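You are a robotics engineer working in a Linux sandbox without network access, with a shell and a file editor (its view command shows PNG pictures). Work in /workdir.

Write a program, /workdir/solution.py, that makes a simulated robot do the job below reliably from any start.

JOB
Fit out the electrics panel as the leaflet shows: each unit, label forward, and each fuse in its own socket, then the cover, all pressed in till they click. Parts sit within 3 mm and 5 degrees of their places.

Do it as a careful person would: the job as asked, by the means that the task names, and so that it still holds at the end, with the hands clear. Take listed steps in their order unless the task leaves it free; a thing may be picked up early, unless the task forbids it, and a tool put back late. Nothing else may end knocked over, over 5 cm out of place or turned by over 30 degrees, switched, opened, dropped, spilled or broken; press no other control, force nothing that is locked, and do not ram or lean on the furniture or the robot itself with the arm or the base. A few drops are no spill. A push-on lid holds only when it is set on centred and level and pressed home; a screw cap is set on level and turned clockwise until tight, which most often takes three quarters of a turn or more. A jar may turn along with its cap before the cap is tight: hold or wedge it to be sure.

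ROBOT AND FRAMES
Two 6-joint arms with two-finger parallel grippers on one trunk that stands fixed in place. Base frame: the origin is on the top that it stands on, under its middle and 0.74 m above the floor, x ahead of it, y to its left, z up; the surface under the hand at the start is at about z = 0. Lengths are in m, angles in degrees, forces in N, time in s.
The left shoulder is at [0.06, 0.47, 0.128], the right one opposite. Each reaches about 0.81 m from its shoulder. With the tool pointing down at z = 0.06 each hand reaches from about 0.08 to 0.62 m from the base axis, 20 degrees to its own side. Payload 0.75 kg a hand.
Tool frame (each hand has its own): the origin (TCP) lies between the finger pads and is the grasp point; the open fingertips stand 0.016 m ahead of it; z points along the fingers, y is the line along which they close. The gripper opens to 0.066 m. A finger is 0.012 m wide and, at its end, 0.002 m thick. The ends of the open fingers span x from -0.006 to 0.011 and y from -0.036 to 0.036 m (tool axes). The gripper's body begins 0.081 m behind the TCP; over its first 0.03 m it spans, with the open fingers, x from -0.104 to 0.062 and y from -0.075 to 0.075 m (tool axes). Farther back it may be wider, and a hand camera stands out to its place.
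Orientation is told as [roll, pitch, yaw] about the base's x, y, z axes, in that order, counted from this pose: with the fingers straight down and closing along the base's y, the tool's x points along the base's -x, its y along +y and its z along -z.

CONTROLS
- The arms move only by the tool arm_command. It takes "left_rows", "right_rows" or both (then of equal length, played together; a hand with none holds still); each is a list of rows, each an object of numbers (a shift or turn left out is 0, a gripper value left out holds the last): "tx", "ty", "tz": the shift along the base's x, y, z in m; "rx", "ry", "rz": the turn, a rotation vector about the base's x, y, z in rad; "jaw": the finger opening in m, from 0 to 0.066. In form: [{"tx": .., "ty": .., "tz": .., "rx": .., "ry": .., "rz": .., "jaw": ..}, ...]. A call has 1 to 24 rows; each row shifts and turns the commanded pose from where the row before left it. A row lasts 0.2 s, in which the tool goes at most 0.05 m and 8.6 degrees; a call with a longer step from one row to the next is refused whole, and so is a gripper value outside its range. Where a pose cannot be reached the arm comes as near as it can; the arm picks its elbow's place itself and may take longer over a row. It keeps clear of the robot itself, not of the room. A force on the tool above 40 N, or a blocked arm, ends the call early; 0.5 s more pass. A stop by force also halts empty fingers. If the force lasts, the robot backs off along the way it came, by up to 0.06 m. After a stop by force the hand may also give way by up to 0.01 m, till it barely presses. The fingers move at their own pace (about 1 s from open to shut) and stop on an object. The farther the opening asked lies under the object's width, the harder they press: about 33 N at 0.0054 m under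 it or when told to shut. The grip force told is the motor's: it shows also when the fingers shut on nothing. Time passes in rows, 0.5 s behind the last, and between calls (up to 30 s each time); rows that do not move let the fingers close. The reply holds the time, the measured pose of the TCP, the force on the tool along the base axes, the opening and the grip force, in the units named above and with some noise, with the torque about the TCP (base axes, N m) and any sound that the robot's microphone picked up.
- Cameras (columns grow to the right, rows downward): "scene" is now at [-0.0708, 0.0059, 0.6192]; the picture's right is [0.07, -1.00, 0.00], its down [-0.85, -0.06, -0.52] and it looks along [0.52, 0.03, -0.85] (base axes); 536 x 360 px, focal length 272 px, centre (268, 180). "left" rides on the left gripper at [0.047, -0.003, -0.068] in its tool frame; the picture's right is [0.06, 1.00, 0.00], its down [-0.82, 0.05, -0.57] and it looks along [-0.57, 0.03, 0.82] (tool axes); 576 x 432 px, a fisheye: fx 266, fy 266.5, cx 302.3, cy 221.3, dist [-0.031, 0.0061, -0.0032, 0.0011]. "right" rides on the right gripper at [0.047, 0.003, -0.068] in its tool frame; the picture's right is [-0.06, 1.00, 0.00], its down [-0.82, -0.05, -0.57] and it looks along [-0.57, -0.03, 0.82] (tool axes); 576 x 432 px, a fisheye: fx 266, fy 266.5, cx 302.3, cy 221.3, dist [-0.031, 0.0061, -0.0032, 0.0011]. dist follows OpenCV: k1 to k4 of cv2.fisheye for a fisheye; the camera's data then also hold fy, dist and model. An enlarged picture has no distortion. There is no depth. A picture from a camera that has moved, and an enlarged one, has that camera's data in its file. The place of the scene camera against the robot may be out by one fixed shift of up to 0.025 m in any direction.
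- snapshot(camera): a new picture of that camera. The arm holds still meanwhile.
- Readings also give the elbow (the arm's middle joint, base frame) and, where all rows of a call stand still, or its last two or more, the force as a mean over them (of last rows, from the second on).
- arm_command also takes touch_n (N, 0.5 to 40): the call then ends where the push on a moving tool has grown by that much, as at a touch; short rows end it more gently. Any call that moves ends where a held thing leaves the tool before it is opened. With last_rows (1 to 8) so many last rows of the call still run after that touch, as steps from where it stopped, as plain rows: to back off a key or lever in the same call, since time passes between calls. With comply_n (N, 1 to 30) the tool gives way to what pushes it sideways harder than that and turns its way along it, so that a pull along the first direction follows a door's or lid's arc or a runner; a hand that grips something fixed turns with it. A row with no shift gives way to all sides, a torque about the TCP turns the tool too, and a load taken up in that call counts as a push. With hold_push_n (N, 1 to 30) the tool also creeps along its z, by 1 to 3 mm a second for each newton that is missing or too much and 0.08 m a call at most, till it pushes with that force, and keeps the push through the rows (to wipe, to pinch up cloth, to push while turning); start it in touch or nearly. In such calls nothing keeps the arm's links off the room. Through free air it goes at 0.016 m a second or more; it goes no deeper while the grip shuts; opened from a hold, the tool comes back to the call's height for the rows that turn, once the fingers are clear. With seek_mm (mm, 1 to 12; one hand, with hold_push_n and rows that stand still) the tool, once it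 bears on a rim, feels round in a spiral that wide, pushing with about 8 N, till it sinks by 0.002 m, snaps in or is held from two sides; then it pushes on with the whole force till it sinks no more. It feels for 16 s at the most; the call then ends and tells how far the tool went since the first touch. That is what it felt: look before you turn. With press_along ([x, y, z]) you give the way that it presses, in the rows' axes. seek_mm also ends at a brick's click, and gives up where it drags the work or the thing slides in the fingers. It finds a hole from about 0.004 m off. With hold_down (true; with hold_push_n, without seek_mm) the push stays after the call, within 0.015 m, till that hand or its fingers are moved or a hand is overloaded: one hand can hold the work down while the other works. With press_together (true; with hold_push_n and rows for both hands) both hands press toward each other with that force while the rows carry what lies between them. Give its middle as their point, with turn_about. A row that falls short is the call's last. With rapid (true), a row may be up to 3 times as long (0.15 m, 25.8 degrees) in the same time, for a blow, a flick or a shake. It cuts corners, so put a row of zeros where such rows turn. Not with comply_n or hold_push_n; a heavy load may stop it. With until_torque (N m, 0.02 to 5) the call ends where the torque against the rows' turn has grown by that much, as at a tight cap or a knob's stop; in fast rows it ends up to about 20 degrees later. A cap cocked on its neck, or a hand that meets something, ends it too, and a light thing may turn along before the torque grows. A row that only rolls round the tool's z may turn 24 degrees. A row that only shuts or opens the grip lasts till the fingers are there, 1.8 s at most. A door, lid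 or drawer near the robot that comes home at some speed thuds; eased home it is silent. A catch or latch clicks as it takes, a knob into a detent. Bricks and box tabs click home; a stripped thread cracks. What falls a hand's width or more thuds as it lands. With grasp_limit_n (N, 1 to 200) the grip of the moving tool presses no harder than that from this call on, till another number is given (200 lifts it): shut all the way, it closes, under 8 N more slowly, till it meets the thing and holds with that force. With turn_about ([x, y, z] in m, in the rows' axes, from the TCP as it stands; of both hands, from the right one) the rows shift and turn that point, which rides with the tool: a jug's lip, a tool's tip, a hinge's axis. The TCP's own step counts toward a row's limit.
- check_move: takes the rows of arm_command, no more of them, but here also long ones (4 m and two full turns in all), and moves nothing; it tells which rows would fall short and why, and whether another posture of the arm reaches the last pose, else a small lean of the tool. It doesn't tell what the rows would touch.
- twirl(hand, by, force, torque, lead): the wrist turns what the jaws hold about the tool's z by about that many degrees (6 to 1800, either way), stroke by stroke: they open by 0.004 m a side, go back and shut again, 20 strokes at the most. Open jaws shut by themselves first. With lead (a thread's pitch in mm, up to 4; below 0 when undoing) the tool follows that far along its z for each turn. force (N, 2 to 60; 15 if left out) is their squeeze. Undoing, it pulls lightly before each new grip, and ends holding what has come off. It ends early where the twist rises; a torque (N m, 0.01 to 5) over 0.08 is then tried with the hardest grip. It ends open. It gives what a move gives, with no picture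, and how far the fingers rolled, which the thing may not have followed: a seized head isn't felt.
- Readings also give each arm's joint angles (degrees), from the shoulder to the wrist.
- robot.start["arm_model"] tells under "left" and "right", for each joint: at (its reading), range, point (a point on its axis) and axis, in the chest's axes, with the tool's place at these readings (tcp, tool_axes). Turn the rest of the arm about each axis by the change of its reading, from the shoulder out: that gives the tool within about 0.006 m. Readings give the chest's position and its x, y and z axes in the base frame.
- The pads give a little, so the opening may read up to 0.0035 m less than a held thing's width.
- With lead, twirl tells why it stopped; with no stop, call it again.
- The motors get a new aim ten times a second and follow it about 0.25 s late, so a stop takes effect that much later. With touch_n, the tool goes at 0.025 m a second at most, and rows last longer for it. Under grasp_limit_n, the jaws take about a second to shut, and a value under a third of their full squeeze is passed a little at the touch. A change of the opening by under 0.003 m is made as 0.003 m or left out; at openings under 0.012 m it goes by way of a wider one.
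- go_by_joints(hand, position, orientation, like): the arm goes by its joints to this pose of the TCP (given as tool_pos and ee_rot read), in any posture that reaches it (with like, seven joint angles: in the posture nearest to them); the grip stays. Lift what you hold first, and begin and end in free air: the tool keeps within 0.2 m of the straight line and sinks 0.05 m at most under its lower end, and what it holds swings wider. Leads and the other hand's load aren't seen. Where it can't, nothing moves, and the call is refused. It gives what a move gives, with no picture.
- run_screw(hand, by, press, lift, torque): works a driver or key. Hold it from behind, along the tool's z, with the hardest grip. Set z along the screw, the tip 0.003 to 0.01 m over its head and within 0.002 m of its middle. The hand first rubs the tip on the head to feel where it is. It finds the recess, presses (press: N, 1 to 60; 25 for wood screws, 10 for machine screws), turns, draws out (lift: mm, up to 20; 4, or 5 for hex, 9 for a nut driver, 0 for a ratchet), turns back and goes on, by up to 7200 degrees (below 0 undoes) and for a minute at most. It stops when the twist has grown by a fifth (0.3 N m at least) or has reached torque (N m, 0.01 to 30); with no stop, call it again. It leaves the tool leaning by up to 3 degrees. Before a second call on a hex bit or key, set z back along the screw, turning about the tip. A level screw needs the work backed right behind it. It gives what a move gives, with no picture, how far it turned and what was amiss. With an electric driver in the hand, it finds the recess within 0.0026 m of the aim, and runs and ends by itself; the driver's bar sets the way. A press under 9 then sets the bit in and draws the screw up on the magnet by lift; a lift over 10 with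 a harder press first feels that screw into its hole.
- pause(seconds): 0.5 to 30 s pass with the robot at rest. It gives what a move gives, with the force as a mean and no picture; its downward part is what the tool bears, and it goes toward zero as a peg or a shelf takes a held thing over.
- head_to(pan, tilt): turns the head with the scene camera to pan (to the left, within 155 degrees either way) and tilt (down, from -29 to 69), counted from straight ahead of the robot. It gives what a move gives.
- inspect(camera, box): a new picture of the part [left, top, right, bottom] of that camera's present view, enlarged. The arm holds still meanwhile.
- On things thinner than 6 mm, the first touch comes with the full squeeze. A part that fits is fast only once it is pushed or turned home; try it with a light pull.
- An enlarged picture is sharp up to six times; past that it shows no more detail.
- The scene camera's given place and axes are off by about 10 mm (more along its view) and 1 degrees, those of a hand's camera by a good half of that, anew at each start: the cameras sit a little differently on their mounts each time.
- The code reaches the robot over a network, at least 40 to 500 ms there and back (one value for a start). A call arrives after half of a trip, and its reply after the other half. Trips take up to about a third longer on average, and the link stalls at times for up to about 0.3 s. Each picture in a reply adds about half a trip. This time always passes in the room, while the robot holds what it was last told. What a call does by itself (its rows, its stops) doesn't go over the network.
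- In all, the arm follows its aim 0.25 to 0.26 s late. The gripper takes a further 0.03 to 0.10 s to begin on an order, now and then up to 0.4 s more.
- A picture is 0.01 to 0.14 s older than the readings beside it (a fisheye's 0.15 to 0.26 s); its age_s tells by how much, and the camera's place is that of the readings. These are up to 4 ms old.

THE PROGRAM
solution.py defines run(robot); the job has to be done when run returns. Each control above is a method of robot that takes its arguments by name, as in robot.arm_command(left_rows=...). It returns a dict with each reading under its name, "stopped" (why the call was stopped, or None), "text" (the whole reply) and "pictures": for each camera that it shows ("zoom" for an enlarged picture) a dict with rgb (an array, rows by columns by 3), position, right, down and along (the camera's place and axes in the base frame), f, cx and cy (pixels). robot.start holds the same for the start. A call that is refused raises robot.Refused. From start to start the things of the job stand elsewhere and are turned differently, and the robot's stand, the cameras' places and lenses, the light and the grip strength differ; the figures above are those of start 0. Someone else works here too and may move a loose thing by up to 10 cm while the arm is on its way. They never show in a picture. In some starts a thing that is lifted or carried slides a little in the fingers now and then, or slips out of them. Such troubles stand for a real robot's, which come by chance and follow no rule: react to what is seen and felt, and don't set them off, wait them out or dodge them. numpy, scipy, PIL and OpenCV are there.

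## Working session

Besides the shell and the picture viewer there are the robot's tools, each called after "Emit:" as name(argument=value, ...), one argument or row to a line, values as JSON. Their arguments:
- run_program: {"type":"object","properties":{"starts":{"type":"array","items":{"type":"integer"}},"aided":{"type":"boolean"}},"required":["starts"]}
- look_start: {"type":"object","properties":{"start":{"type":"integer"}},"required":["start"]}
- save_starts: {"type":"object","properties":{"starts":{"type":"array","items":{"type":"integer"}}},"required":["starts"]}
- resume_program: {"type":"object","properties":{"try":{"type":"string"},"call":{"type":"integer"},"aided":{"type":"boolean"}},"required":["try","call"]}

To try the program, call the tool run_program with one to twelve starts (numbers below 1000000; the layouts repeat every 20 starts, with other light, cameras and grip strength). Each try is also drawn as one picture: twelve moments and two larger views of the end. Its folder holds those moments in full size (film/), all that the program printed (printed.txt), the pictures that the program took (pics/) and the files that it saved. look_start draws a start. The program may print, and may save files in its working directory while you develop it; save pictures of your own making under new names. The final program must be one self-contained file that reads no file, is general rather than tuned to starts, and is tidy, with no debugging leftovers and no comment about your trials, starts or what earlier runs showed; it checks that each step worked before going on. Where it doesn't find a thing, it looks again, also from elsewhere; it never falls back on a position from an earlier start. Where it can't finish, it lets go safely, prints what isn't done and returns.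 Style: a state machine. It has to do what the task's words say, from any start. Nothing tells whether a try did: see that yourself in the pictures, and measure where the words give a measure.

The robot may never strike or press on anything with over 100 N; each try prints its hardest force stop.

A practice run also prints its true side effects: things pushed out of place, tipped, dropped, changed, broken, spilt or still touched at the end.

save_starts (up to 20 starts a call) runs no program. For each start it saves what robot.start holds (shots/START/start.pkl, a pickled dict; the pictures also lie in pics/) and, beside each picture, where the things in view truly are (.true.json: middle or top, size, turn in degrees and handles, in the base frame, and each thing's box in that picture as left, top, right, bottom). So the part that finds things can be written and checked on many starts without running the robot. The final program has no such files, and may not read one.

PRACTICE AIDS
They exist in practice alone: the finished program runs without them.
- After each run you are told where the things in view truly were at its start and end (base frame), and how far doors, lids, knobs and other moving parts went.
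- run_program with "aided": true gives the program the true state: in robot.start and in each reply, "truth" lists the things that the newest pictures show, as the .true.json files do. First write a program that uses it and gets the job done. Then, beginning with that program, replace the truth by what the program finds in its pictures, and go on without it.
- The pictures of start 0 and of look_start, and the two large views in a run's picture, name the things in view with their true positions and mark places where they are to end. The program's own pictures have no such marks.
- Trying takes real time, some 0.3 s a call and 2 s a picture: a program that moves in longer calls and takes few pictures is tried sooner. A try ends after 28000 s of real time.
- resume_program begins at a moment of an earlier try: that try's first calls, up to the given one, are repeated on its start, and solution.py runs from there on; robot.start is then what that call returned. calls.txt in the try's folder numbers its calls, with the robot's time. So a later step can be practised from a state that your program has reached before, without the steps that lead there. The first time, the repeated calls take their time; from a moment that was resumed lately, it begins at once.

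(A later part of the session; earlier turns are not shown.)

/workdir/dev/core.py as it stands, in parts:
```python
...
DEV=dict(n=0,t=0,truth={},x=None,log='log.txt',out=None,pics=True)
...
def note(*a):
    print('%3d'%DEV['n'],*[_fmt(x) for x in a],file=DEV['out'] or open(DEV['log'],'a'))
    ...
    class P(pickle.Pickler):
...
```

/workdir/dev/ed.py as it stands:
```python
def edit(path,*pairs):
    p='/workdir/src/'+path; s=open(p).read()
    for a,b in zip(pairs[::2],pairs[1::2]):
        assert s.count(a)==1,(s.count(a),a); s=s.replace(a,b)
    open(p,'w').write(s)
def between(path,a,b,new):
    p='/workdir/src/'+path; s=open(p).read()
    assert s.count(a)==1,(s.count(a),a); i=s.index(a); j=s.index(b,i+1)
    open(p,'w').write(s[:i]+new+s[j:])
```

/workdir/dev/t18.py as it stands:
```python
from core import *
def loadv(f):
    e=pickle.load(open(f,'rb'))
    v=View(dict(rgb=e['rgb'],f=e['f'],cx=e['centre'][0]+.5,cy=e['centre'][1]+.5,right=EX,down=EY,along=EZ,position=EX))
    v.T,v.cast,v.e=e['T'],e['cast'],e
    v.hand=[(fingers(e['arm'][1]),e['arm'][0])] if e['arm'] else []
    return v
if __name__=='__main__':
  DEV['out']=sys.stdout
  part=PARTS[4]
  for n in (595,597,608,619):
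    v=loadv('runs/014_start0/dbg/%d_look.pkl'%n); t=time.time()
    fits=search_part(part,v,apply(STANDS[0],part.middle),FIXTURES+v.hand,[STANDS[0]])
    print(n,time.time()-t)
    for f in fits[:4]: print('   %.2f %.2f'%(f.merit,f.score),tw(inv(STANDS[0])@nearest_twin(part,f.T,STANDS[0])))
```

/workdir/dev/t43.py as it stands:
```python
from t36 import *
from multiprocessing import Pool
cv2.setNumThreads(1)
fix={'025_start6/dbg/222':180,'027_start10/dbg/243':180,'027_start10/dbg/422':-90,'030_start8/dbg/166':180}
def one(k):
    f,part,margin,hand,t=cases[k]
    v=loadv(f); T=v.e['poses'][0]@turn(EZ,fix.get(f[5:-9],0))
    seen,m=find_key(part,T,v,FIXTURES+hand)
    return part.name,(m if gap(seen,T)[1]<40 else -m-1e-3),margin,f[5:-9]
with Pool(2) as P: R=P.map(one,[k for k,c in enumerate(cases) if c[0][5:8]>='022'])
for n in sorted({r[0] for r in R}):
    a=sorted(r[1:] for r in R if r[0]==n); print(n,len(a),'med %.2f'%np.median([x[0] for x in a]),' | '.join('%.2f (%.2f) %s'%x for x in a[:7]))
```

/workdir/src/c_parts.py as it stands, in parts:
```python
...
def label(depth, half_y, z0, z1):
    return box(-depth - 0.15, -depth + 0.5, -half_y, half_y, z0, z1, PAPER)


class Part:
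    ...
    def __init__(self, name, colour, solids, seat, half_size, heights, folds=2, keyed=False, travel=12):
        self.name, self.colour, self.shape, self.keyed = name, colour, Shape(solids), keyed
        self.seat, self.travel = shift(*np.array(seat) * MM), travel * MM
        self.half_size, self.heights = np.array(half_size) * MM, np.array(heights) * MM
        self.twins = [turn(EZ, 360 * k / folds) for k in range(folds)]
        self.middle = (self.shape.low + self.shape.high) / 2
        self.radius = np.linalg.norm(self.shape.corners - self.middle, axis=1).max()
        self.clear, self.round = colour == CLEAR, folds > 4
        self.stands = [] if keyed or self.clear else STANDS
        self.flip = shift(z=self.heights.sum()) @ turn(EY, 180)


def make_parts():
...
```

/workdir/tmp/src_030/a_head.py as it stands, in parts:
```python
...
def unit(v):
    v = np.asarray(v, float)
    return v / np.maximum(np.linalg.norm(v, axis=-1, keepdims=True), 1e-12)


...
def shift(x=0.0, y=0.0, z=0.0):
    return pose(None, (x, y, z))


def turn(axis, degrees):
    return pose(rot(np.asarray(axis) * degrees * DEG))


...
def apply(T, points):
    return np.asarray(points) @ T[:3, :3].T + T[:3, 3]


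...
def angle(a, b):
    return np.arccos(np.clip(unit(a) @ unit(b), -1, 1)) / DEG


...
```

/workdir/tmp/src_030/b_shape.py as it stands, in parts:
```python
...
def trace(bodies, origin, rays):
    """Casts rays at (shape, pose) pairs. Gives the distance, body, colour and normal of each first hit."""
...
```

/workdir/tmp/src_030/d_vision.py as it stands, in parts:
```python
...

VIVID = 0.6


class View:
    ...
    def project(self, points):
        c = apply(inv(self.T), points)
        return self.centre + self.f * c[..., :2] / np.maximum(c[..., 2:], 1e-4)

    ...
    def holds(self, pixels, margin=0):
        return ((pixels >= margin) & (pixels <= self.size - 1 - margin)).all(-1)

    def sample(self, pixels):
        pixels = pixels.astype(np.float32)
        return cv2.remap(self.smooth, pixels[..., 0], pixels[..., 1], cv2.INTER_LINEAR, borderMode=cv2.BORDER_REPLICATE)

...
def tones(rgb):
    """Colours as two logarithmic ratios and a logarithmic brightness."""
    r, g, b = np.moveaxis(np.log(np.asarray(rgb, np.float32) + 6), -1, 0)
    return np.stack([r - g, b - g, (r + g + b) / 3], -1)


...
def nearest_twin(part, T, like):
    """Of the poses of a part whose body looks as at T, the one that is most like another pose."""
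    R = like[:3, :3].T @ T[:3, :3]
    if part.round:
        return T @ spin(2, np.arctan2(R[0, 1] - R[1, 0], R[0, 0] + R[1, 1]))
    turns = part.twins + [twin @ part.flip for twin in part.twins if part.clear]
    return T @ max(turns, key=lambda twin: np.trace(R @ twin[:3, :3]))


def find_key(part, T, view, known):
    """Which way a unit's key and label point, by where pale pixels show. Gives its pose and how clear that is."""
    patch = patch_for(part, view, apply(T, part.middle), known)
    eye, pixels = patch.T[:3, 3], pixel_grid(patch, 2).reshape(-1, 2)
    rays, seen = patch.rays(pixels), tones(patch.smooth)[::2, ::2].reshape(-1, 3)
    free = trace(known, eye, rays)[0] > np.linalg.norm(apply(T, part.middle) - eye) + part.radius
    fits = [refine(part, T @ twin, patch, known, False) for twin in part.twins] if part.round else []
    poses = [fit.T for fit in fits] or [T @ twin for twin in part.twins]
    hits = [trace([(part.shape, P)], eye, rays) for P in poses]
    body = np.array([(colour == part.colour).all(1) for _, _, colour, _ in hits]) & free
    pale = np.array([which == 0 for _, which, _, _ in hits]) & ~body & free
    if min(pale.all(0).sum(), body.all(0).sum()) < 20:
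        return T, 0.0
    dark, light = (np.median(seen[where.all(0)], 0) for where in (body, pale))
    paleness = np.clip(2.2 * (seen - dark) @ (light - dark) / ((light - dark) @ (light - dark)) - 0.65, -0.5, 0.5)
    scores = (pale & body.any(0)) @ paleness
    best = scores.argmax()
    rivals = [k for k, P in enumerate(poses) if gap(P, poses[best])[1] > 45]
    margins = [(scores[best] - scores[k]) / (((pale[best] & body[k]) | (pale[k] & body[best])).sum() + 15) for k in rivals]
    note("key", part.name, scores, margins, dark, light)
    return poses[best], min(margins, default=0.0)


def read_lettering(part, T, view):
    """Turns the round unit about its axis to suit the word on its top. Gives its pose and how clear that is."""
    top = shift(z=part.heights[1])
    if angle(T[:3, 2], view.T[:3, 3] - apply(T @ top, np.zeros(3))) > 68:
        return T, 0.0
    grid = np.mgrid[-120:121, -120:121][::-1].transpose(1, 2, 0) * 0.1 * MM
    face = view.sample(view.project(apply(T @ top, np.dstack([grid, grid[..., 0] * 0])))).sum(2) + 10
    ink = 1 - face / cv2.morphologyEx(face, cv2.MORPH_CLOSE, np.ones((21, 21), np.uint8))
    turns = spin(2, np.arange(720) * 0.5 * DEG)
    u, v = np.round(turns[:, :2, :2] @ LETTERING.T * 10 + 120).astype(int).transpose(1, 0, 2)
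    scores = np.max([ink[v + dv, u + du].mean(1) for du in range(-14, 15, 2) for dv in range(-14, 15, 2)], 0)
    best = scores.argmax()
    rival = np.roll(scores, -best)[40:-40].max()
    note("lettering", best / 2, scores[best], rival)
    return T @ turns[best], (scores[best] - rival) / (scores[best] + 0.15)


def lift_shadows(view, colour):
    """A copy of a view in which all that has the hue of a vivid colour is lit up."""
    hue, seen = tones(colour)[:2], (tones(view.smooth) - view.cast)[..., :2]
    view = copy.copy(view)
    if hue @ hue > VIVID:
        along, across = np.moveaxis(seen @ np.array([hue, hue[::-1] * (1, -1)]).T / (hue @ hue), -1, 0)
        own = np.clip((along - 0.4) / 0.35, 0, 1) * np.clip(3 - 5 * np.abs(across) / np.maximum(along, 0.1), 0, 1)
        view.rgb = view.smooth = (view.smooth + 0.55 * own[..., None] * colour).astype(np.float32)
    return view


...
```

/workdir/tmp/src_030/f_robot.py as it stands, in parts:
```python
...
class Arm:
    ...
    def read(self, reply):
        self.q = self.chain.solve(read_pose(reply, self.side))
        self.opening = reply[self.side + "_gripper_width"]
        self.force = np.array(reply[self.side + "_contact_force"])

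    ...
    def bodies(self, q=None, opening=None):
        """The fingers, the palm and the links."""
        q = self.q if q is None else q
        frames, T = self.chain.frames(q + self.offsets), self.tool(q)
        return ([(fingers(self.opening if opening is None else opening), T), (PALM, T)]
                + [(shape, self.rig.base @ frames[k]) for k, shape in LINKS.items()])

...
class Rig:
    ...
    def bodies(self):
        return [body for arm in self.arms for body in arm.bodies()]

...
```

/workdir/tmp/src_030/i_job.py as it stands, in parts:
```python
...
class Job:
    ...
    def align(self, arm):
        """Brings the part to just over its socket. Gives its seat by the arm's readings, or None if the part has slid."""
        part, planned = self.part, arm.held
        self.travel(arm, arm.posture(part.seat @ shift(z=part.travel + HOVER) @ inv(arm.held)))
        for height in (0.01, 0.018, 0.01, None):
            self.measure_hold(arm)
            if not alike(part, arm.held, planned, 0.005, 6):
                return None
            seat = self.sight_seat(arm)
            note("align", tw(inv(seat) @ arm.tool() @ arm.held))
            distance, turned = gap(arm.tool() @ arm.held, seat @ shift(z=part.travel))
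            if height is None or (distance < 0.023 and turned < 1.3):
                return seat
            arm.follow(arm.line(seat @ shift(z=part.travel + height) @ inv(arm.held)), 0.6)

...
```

View /workdir/tmp/m.jpg

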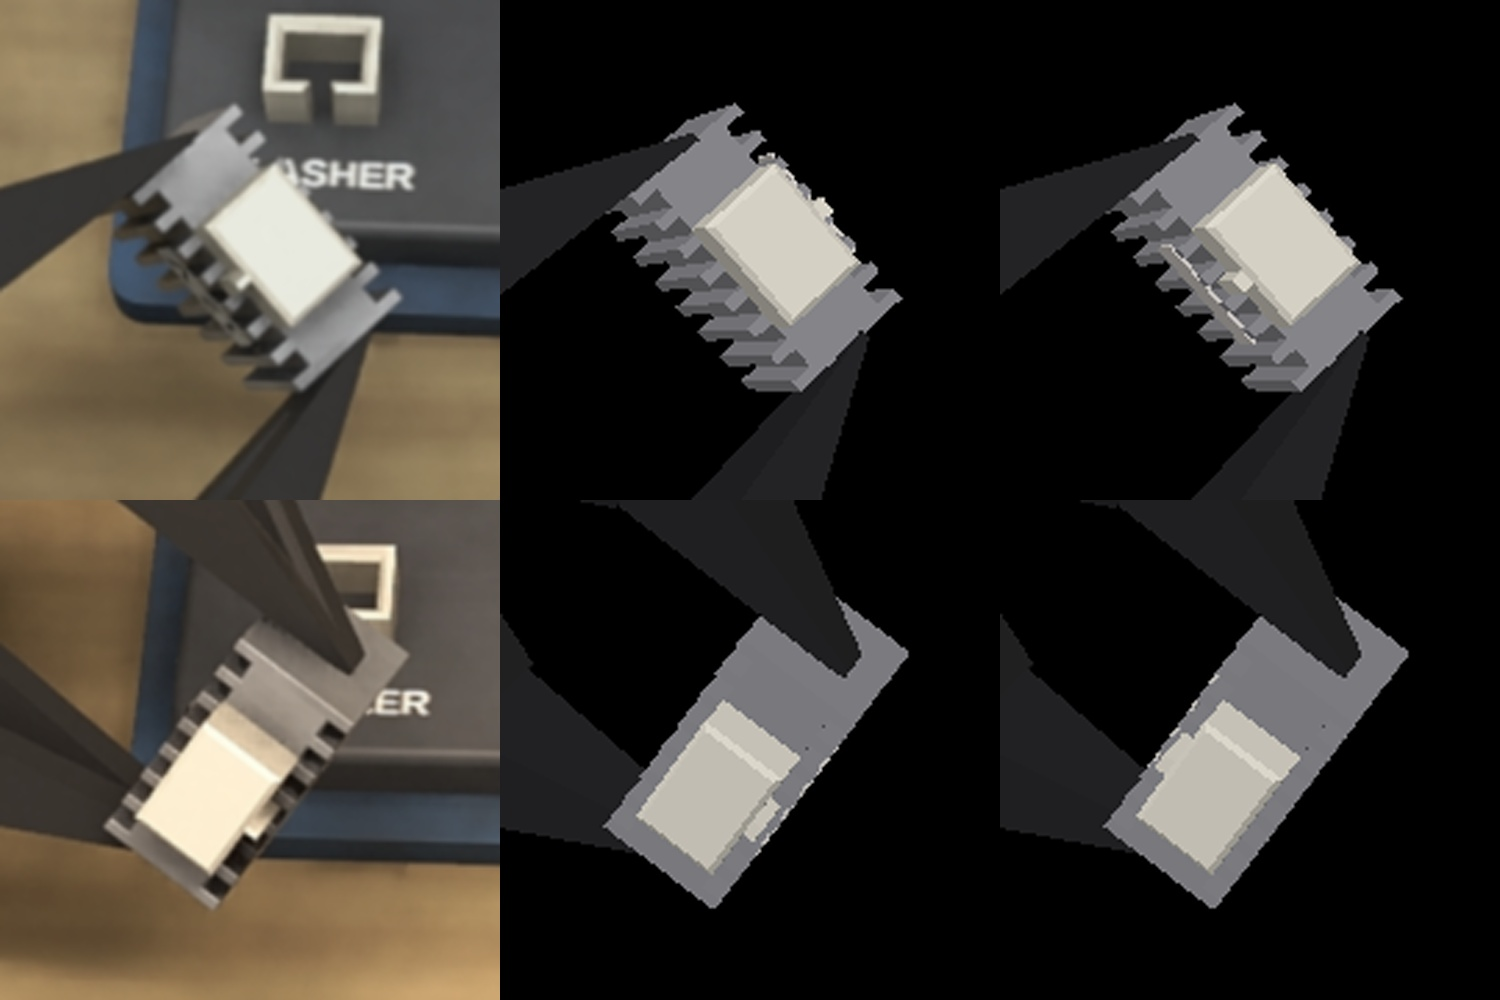

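```bash
cd /workdir; cat src/b_shape.py | sed -n 1,117p | grep -nE "^def |^class |    def |self\.[a-z_, .]+ =" | head -40; cat > dev/t45.py <<'E'
# label contrast in hold views
from t18 import *
import glob
from multiprocessing import Pool
cv2.setNumThreads(1)
DEV['out']=open('/dev/null','w')
def label_contrast(part, T, view, known):
    low, high = part.label
    eye, centre, half = view.T[:3, 3], (low + high) / 2, (high - low) / 2
    if angle(-T[:3, 0], eye - apply(T, centre)) > 68:
        return np.nan
    across, up = np.mgrid[-0.9:0.91:0.06, -0.8:0.81:0.2].reshape(2, -1)
    levels = []
    for z in (up * half[2], np.sign(up + 0.1) * (half[2] + 0.0012) + 0.0018 * up):
        points = apply(T, centre + np.c_[0 * z, across * half[1], z])
        pixels = view.project(points)
        free = view.holds(pixels) & (trace(known, eye, unit(points - eye))[0] > np.linalg.norm(points - eye, axis=1))
        if free.mean() < 0.4:
            return np.nan
        levels.append(np.median(tones(view.sample(pixels[None, free])[0])[:, 2]))
    return levels[0] - levels[1]
for p in PARTS[:3]: c=p.shape.solids[-3].corners; p.label=(c.min(0),c.max(0))
cases=[]
for d in sorted(glob.glob('runs/0[23][02567]_start*')):
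    if d[5:8]<'022': continue
    L=open(d+'/log.txt').read().split('\n')
    for a,b in zip(L,L[1:]):
        w=a.split()
        if len(w)>2 and w[1]=='hold' and ' truth ' in b:
            k=[k for k,p in enumerate(PARTS[:3]) if p.name in b]; f='%s/dbg/%03d_%s.pkl'%(d,int(w[0]),w[1])
            if k and os.path.exists(f): cases.append((k[0],f,float(w[3])))
def one(c):
    k,f,score=c; part=PARTS[k]; v=loadv(f); T=v.e['poses'][0]
    return k,f,score,[label_contrast(part,T@t,v,v.hand) for t in part.twins]
if __name__=='__main__':
    with Pool(2) as P: R=P.map(one,cases,8)
    pickle.dump(R,open('tmp/t45.pkl','wb'))
    for k in range(3):
        r=[x for x in R if x[0]==k and x[2]>0.42]; a=np.array([x[3] for x in r]); v=a[np.isfinite(a)]
        print(PARTS[k].name,len(r),'with any',np.isfinite(a).any(1).sum(),np.histogram(v,[-9,-.3,-.2,-.1,0.1,.2,.3,.4,.5,.7,1,9])[0])
        for x in r:
            if any(0.15<abs(c)<0.5 for c in x[3]): print('   ',x[1][5:-4],x[2],np.array(x[3]))
E
export OMP_NUM_THREADS=1 OPENBLAS_NUM_THREADS=1; python dev/t45.py | head -60
```

```text
4:class Solid:
7:    def __init__(self, corners, colour, trust=1.0):
8:        self.corners = np.asarray(corners, float) * MM
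9:        self.colour, self.trust = np.asarray(colour, float), trust
12:        self.planes = hull.equations[first]
14:        self.edges = []
22:def prism(outline, z0, z1, colour, trust=1.0):
26:def box(x0, x1, y0, y1, z0, z1, colour, trust=1.0):
30:def rounded(x, y, half_x, half_y, radius, steps=4):
40:class Shape:
43:    def __init__(self, solids):
44:        self.solids = solids
45:        self.planes = np.vstack([s.planes for s in solids]).astype(np.float32)
47:        self.first = np.cumsum([0] + counts[:-1])
48:        self.owner = np.repeat(np.arange(len(solids)), counts)
49:        self.colours = np.array([s.colour for s in solids])
50:        self.corners = np.vstack([s.corners for s in solids])
51:        self.low, self.high = self.corners.min(0), self.corners.max(0)
52:        self.edges = np.array([e for s in solids for e in s.edges if s.trust > 0]).reshape(-1, 13)
55:    def dots(self):
62:    def cast(self, origin, rays):
82:    def distance(self, points):
87:def clearance(body, others, enough):
104:def trace(bodies, origin, rays):
ignition unit 150 with any 88 [ 1  3  8 63  5  1  1  0  1  5  0]
    022_start1/dbg/069_hold 0.62 [  nan -0.19]
    025_start16/dbg/068_hold 0.55 [ nan 0.35]
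    026_start13/dbg/074_hold 0.61 [  nan -0.21]
    026_start3/dbg/073_hold 0.52 [  nan -0.22]
    026_start7/dbg/063_hold 0.57 [  nan -0.26]
    027_start9/dbg/066_hold 0.63 [ nan 0.18]
    030_start16/dbg/066_hold 0.56 [ nan 0.26]
    030_start2/dbg/066_hold 0.56 [  nan -0.42]
    030_start8/dbg/066_hold 0.7 [  nan -0.16]
voltage regulator 196 with any 96 [ 4  7 33 47  0  0  0  1  1  3  0]
    025_start15/dbg/129_hold 0.69 [  nan -0.19]
    025_start15/dbg/135_hold 0.75 [  nan -0.19]
    025_start17/dbg/156_hold 0.73 [  nan -0.25]
    025_start6/dbg/147_hold 0.66 [  nan -0.33]
    025_start6/dbg/153_hold 0.64 [  nan -0.33]
    026_start2/dbg/164_hold 0.78 [  nan -0.15]
    026_start2/dbg/168_hold 0.71 [  nan -0.15]
    026_start8/dbg/175_hold 0.72 [  nan -0.15]
    027_start0/dbg/136_hold 0.64 [  nan -0.15]
    027_start0/dbg/139_hold 0.61 [  nan -0.19]
    027_start0/dbg/145_hold 0.74 [  nan -0.25]
    027_start0/dbg/146_hold 0.72 [  nan -0.28]
    027_start0/dbg/148_hold 0.71 [  nan -0.31]
    027_start12/dbg/171_hold 0.64 [  nan -0.16]
    027_start14/dbg/152_hold 0.64 [  nan -0.19]
    027_start14/dbg/281_hold 0.48 [  nan -0.18]
    027_start14/dbg/287_hold 0.61 [  nan -0.22]
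    027_start18/dbg/132_hold 0.62 [ nan -0.2]
    027_start18/dbg/138_hold 0.67 [  nan -0.15]
    027_start19/dbg/142_hold 0.65 [  nan -0.39]
    027_start9/dbg/134_hold 0.61 [  nan -0.29]
    027_start9/dbg/141_hold 0.65 [  nan -0.16]
    030_start11/dbg/177_hold 0.55 [  nan -0.27]
    030_start2/dbg/157_hold 0.79 [  nan -0.17]
    030_start8/dbg/165_hold 0.54 [ nan 0.46]
starter relay 188 with any 143 [ 1  2  7 93 11  1  0  0  3  5 20]
    025_start16/dbg/244_hold 0.58 [  nan -0.21   nan   nan]
    026_start13/dbg/201_hold 0.65 [ nan  nan 0.17  nan]
    026_start8/dbg/257_hold 0.55 [  nan   nan   nan -0.26]
    027_start0/dbg/252_hold 0.54 [ nan  nan  nan 0.22]
    027_start14/dbg/493_hold 0.65 [ nan  nan 0.17  nan]
    027_start18/dbg/198_hold 0.46 [  nan   nan   nan -0.16]
    027_start18/dbg/201_hold 0.64 [ nan  nan  nan 0.16]
    027_start19/dbg/244_hold 0.57 [  nan -0.35   nan   nan]
    030_start13/dbg/205_hold 0.68 [ nan  nan 0.17  nan]
    030_start13/dbg/235_hold 0.61 [ nan  nan 0.15  nan]
    030_start2/dbg/241_hold 0.63 [ nan  nan 0.16  nan]
    030_start4/dbg/223_hold 0.56 [nan nan 0.2 nan]
    030_start8/dbg/330_hold 0.56 [  nan   nan -0.15   nan]
```

```bash
cd /workdir/dev; python - <<'E'
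from ed import *
edit('d_vision.py','''def lift_shadows(view, colour):''','''def label_contrast(part, T, view, known):
    """How much more like paper the place of a unit's label looks than the face above and below it; nan if it is hidden."""
    eye, centre, half = view.T[:3, 3], part.label.mean(0), np.ptp(part.label, axis=0) / 2
    across, up = np.mgrid[-0.9:0.91:0.06, -0.8:0.81:0.2].reshape(2, -1)
    levels = []
    for z in (up * half[2], half[2] + 0.0012 * (up + 1.8), -half[2] - 0.0012 * (up + 1.8)):
        points = apply(T, centre + np.c_[0 * z, across * half[1], z])
        pixels = view.project(points)
        free = view.holds(pixels) & (trace(known, eye, unit(points - eye))[0] > np.linalg.norm(points - eye, axis=1))
        paper = tones(view.sample(pixels[None])[0]) @ unit(tones(PAPER) - tones(part.colour))
        levels.append(np.median(paper[free]) if free.mean() > 0.4 else np.nan)
    return levels[0] - np.fmax(*levels[1:]) if angle(-T[:3, 0], eye - apply(T, centre)) < 68 else np.nan


def read_label(part, T, view, known):
    """Turns a unit about its axis to suit where its label shows or is missing. Gives that pose, or None if unclear."""
    contrasts = np.array([label_contrast(part, T @ twin, view, known) for twin in part.twins])
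    note("label", contrasts)
    possible = contrasts > 0.38 if (contrasts > 0.38).any() else ~(contrasts < 0.12)
    return T @ part.twins[possible.argmax()] if possible.sum() == 1 else None


def lift_shadows(view, colour):''')
edit('c_parts.py','''        self.flip = shift(z=self.heights.sum()) @ turn(EY, 180)
''','''        self.flip = shift(z=self.heights.sum()) @ turn(EY, 180)
        self.label = next((solid.corners for solid in solids if tuple(solid.colour) == PAPER), None)
''')
s=open('t45.py').read(); a=s.index('def label_contrast'); b=s.index('cases=[]'); s=s[:a]+s[b:]
s=s.replace('0.15<abs(c)<0.5','0.09<c<0.6').replace('[-9,-.3,-.2,-.1,0.1,.2,.3,.4,.5,.7,1,9]','[-9,0,0.06,.12,.2,.3,.38,.5,.7,1,9]').replace('x[2]>0.42','x[2]>0.3')
open('t45.py','w').write(s)
E
cd ..; export OMP_NUM_THREADS=1 OPENBLAS_NUM_THREADS=1; python dev/t45.py | head -60
```

```text
ignition unit 168 with any 89 [81  2  0  0  0  0  0  0  3  3]
voltage regulator 201 with any 96 [88  3  0  1  0  0  1  1  2  0]
    030_start8/dbg/162_hold 0.69 [nan 0.5]
    030_start8/dbg/165_hold 0.54 [ nan 0.14]
    030_start8/dbg/260_hold 0.65 [0.58  nan]
starter relay 202 with any 147 [112   7   0   0   0   0   1   5  11  11]
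    022_start1/dbg/210_hold 0.45 [0.41  nan  nan  nan]
    026_start11/dbg/199_hold 0.71 [0.57  nan  nan  nan]
    027_start10/dbg/264_hold 0.6 [nan nan 0.5 nan]
    027_start10/dbg/299_hold 0.63 [ nan  nan 0.55  nan]
    030_start11/dbg/249_hold 0.72 [0.58  nan  nan  nan]
```

```bash
cd /workdir/dev; python - <<'E'
from ed import *
between('d_vision.py','def label_contrast','def lift_shadows','''def label_shows(part, T, view, known):
    """Whether the place of a unit's label looks more like paper than the face above and below it: 1, -1, or 0 if unclear."""
    eye, centre, half = view.T[:3, 3], part.label.mean(0), np.ptp(part.label, axis=0) / 2
    across, up = np.mgrid[-0.9:0.91:0.06, -0.8:0.81:0.2].reshape(2, -1)
    levels = []
    for z in (up * half[2], half[2] + 0.0012 * (up + 1.8), -half[2] - 0.0012 * (up + 1.8)):
        points = apply(T, centre + np.c_[0 * z, across * half[1], z])
        pixels = view.project(points)
        free = view.holds(pixels) & (trace(known, eye, unit(points - eye))[0] > np.linalg.norm(points - eye, axis=1))
        paper = tones(view.sample(pixels[None])[0]) @ unit(tones(PAPER) - tones(part.colour))
        levels.append(np.median(paper[free]) if free.mean() > 0.4 else np.nan)
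    if angle(-T[:3, 0], eye - apply(T, centre)) > 68:
        return 0
    return int(levels[0] - np.fmax(*levels[1:]) > 0.35) - int(levels[0] - np.min(levels[1:]) < 0.15)


def read_label(part, T, view, known):
    """Turns a unit about its axis to suit where its label shows or is missing. Gives that pose, or None if unclear."""
    votes = np.array([label_shows(part, T @ twin, view, known) for twin in part.twins])
    note("label", votes)
    return T @ part.twins[votes.argmax()] if (votes == votes.max()).sum() == 1 else None


''')
edit('d_vision.py','''    """Turns the round unit about its axis to suit the word on its top. Gives its pose and how clear that is."""''','''    """Turns the round unit about its axis to suit the word on its top. Gives that pose, or None if unclear."""''',
'''> 68:
        return T, 0.0
    grid''','''> 68:
        return None
    grid''','''    return T @ turns[best], (scores[best] - rival) / (scores[best] + 0.15)''','''    return T @ turns[best] if scores[best] - rival > 0.2 * (scores[best] + 0.15) else None''',
'''    pale = np.array([which == 0 for _, which, _, _ in hits]) & ~body & free
''','''    pale = np.array([(which == 0) & ((normal * rays).sum(1) < -GRAZE) for _, which, _, normal in hits]) & ~body & free
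''','VIVID = 0.6\n','VIVID = 0.6\nGRAZE = float(__import__("os").environ.get("GRAZE", 0.3))\n')
edit('i_job.py','''        if part.round:
            turned, margin = read_lettering(part, T, view)
            if margin > 0.2:
                T, self.key_known = turned, True
''','''        if part.keyed and fit.score > 0.3:
            turned = read_lettering(part, T, view) if part.round else read_label(part, T, view, arm.bodies()[:1])
            if turned is not None:
                T, self.key_known = turned, True
''')
s=open('t45.py').read(); s=s[:s.index('def one')]+'''def one(c):
    k,f,score=c; part=PARTS[k]; v=loadv(f); T=v.e['poses'][0]
    P=read_label(part,T,v,v.hand)
    return k,f,score,None if P is None else round(gap(P,T)[1])
with Pool(2) as P: R=P.map(one,cases,8)
for k in range(3):
    r=[x for x in R if x[0]==k and x[2]>0.3]
    print(PARTS[k].name,collections.Counter(x[3] for x in r),'runs',len({x[1][:16] for x in r}),'with verdict',len({x[1][:16] for x in r if x[3] is not None}))
    print('  ',[(x[1][5:-9],x[2]) for x in r if x[3]])
'''
open('t45.py','w').write(s)
E
cd ..; export OMP_NUM_THREADS=1 OPENBLAS_NUM_THREADS=1; python dev/t45.py | head -60; for g in 0.2 0.35 0.5; do echo G $g; GRAZE=$g python dev/t43.py; done
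```

```text
ignition unit Counter({None: 86, 0: 82}) runs 28 with verdict 26
   []
voltage regulator Counter({None: 117, 0: 82, 180: 2}) runs 28 with verdict 27
   [('030_start8/dbg/162', 0.69), ('030_start8/dbg/170', 0.6)]
starter relay Counter({None: 174, 0: 14, 180: 14}) runs 27 with verdict 7
   [('027_start10/dbg/264', 0.6), ('027_start10/dbg/266', 0.52), ('027_start10/dbg/269', 0.47), ('027_start10/dbg/299', 0.63), ('027_start10/dbg/301', 0.54), ('027_start10/dbg/304', 0.46), ('027_start10/dbg/319', 0.61), ('027_start10/dbg/321', 0.53), ('027_start10/dbg/324', 0.45), ('027_start10/dbg/354', 0.62), ('027_start10/dbg/356', 0.53), ('027_start10/dbg/359', 0.48), ('030_start1/dbg/228', 0.64), ('030_start1/dbg/232', 0.72)]
G 0.2
flasher relay 29 med 0.24 -0.03 (0.01) 026_start3/dbg/268 | 0.00 (0.30) 027_start12/dbg/356 | 0.16 (0.21) 022_start4/dbg/239 | 0.17 (0.14) 026_start11/dbg/259 | 0.17 (0.16) 025_start15/dbg/266 | 0.20 (0.09) 030_start8/dbg/406 | 0.21 (0.14) 025_start6/dbg/290
ignition unit 30 med 0.22 0.10 (0.35) 026_start7/dbg/067 | 0.13 (0.11) 027_start10/dbg/099 | 0.15 (0.10) 025_start16/dbg/071 | 0.19 (0.24) 026_start11/dbg/069 | 0.19 (0.41) 027_start12/dbg/098 | 0.20 (0.26) 030_start16/dbg/069 | 0.20 (0.43) 027_start0/dbg/066
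starter relay 42 med 0.22 -0.03 (0.15) 027_start10/dbg/243 | -0.01 (0.07) 025_start6/dbg/222 | -0.00 (0.00) 027_start10/dbg/422 | 0.00 (0.00) 027_start10/dbg/425 | 0.01 (0.18) 030_start16/dbg/251 | 0.05 (0.04) 030_start2/dbg/236 | 0.06 (0.09) 027_start19/dbg/248
voltage regulator 38 med 0.19 -0.15 (0.34) 030_start8/dbg/166 | 0.00 (0.01) 027_start0/dbg/140 | 0.04 (0.05) 030_start8/dbg/236 | 0.10 (0.13) 027_start14/dbg/285 | 0.12 (0.10) 025_start16/dbg/152 | 0.12 (0.26) 030_start11/dbg/180 | 0.12 (0.26) 030_start13/dbg/137
G 0.35
flasher relay 29 med 0.21 -0.03 (0.01) 026_start3/dbg/268 | 0.00 (0.30) 027_start12/dbg/356 | 0.08 (0.16) 030_start8/dbg/409 | 0.14 (0.29) 030_start4/dbg/293 | 0.16 (0.30) 030_start11/dbg/312 | 0.16 (0.24) 022_start1/dbg/248 | 0.17 (0.22) 025_start17/dbg/294
ignition unit 30 med 0.21 0.10 (0.35) 026_start7/dbg/067 | 0.13 (0.11) 027_start10/dbg/099 | 0.15 (0.10) 025_start16/dbg/071 | 0.17 (0.44) 026_start2/dbg/072 | 0.19 (0.44) 026_start8/dbg/094 | 0.19 (0.24) 026_start11/dbg/069 | 0.19 (0.41) 027_start14/dbg/070
starter relay 42 med 0.14 -0.03 (0.15) 027_start10/dbg/243 | -0.01 (0.07) 025_start6/dbg/222 | -0.00 (0.00) 027_start10/dbg/422 | 0.00 (0.00) 027_start10/dbg/425 | 0.00 (0.41) 030_start11/dbg/246 | 0.00 (0.12) 025_start15/dbg/200 | 0.01 (0.10) 027_start19/dbg/254
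voltage regulator 38 med 0.18 -0.18 (0.34) 030_start8/dbg/166 | 0.00 (0.01) 027_start0/dbg/140 | 0.04 (0.05) 030_start8/dbg/236 | 0.10 (0.13) 027_start14/dbg/285 | 0.10 (0.13) 030_start8/dbg/233 | 0.12 (0.10) 025_start16/dbg/152 | 0.12 (0.26) 030_start11/dbg/180
G 0.5
flasher relay 29 med 0.19 -0.04 (0.16) 030_start8/dbg/409 | 0.00 (0.01) 026_start3/dbg/268 | 0.00 (0.16) 025_start15/dbg/266 | 0.00 (0.25) 026_start3/dbg/271 | 0.00 (0.30) 027_start12/dbg/356 | 0.07 (0.31) 025_start16/dbg/308 | 0.11 (0.24) 026_start8/dbg/354
ignition unit 30 med 0.20 0.10 (0.35) 026_start7/dbg/067 | 0.12 (0.47) 025_start16/dbg/074 | 0.13 (0.11) 027_start10/dbg/099 | 0.15 (0.39) 027_start10/dbg/102 | 0.15 (0.10) 025_start16/dbg/071 | 0.17 (0.44) 026_start2/dbg/072 | 0.19 (0.44) 026_start8/dbg/094
starter relay 42 med 0.09 -0.05 (0.26) 027_start18/dbg/208 | -0.03 (0.15) 027_start10/dbg/243 | -0.01 (0.07) 025_start6/dbg/222 | -0.00 (0.00) 027_start10/dbg/422 | 0.00 (0.00) 027_start10/dbg/425 | 0.00 (0.17) 025_start17/dbg/229 | 0.00 (0.41) 030_start11/dbg/246
voltage regulator 38 med 0.17 -0.18 (0.34) 030_start8/dbg/166 | -0.04 (0.01) 027_start0/dbg/140 | 0.04 (0.05) 030_start8/dbg/236 | 0.10 (0.13) 027_start14/dbg/285 | 0.10 (0.05) 030_start8/dbg/228 | 0.10 (0.13) 030_start8/dbg/233 | 0.11 (0.37) 026_start5/dbg/149
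```

```bash
cd /workdir; wc -l src/*.py; grep -n "GRAZE" src/*.py; grep -n "alike(" src/*.py; cat tmp/cfg.py | head -30
```

```text
   105 src/a_head.py
   117 src/b_shape.py
    79 src/c_models.py
    69 src/c_parts.py
   673 src/d_vision.py
    75 src/e_kinematics.py
   303 src/f_robot.py
    52 src/g_paths.py
   220 src/h_holds.py
   568 src/i_job.py
  2261 total
src/d_vision.py:5:GRAZE = float(__import__("os").environ.get("GRAZE", 0.3))
src/d_vision.py:585:    pale = np.array([(which == 0) & ((normal * rays).sum(1) < -GRAZE) for _, which, _, normal in hits]) & ~body & free
src/d_vision.py:371:def alike(part, A, B, distance, degrees):
src/d_vision.py:401:        if not any(alike(part, T, other, 0.3 * part.radius, 17) for other in guesses):
src/d_vision.py:494:    return sorted(fits, key=lambda fit: -fit.merit - favour * any(alike(part, fit.T, T, 0.01, 12) for T in guesses))
src/i_job.py:151:            if last is not None and part is not self.part and glances[0][0].merit > 0.75 and alike(part, glances[0][0].T, last, 0.006, 20):
src/i_job.py:298:        if seen is None or not alike(self.part, seen, T, 0.008, 12):
src/i_job.py:322:            if not alike(part, arm.held, planned, 0.005, 6):
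src/i_job.py:385:            if alike(part, self.look_closely(arm, expected @ grip), expected, 0.008, 8):
src/i_job.py:435:        if not alike(part, giver.held, inv(grip), 0.003, 5):
def edit(job,state):
    seed=int(abs(sum(job.rig.robot.start['left_tool_pos']+job.rig.robot.start['right_tool_pos']))*1e4)+2
    rs=np.random.default_rng(seed); plan={}
    for p in PARTS:
        if rs.random()<(0.3 if p.stands else 0.35): plan[p.name]=[0 if rs.random()<0.55 else int(rs.integers(1,2 if p.stands or p.clear else 4)),rs.uniform(0.45,1)]
    note('INJECT',str(plan))
    orig=Arm.follow
    def follow(self,postures,pace=1.0,jaw=None):
        e=self.part and plan.get(self.part.name)
        if e:
            e[0]-=1
            if e[0]<0:
                del plan[self.part.name]
                way=np.array([self.q]+list(postures)); k=e[1]*(len(way)-1); i=min(int(k),len(way)-2)
                orig(self,list(way[1:i+1])+[way[i]+(way[i+1]-way[i])*(k-i)],pace)
                note('INJECT drop',self.part.name,self.cargo()[0][1][:3,3]/MM)
                self.set_jaw(self.opening+0.012); self.set_jaw(0); self.forget_aim()
                raise Trouble('injected drop')
        return orig(self,postures,pace,jaw)
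    Arm.follow=follow
```

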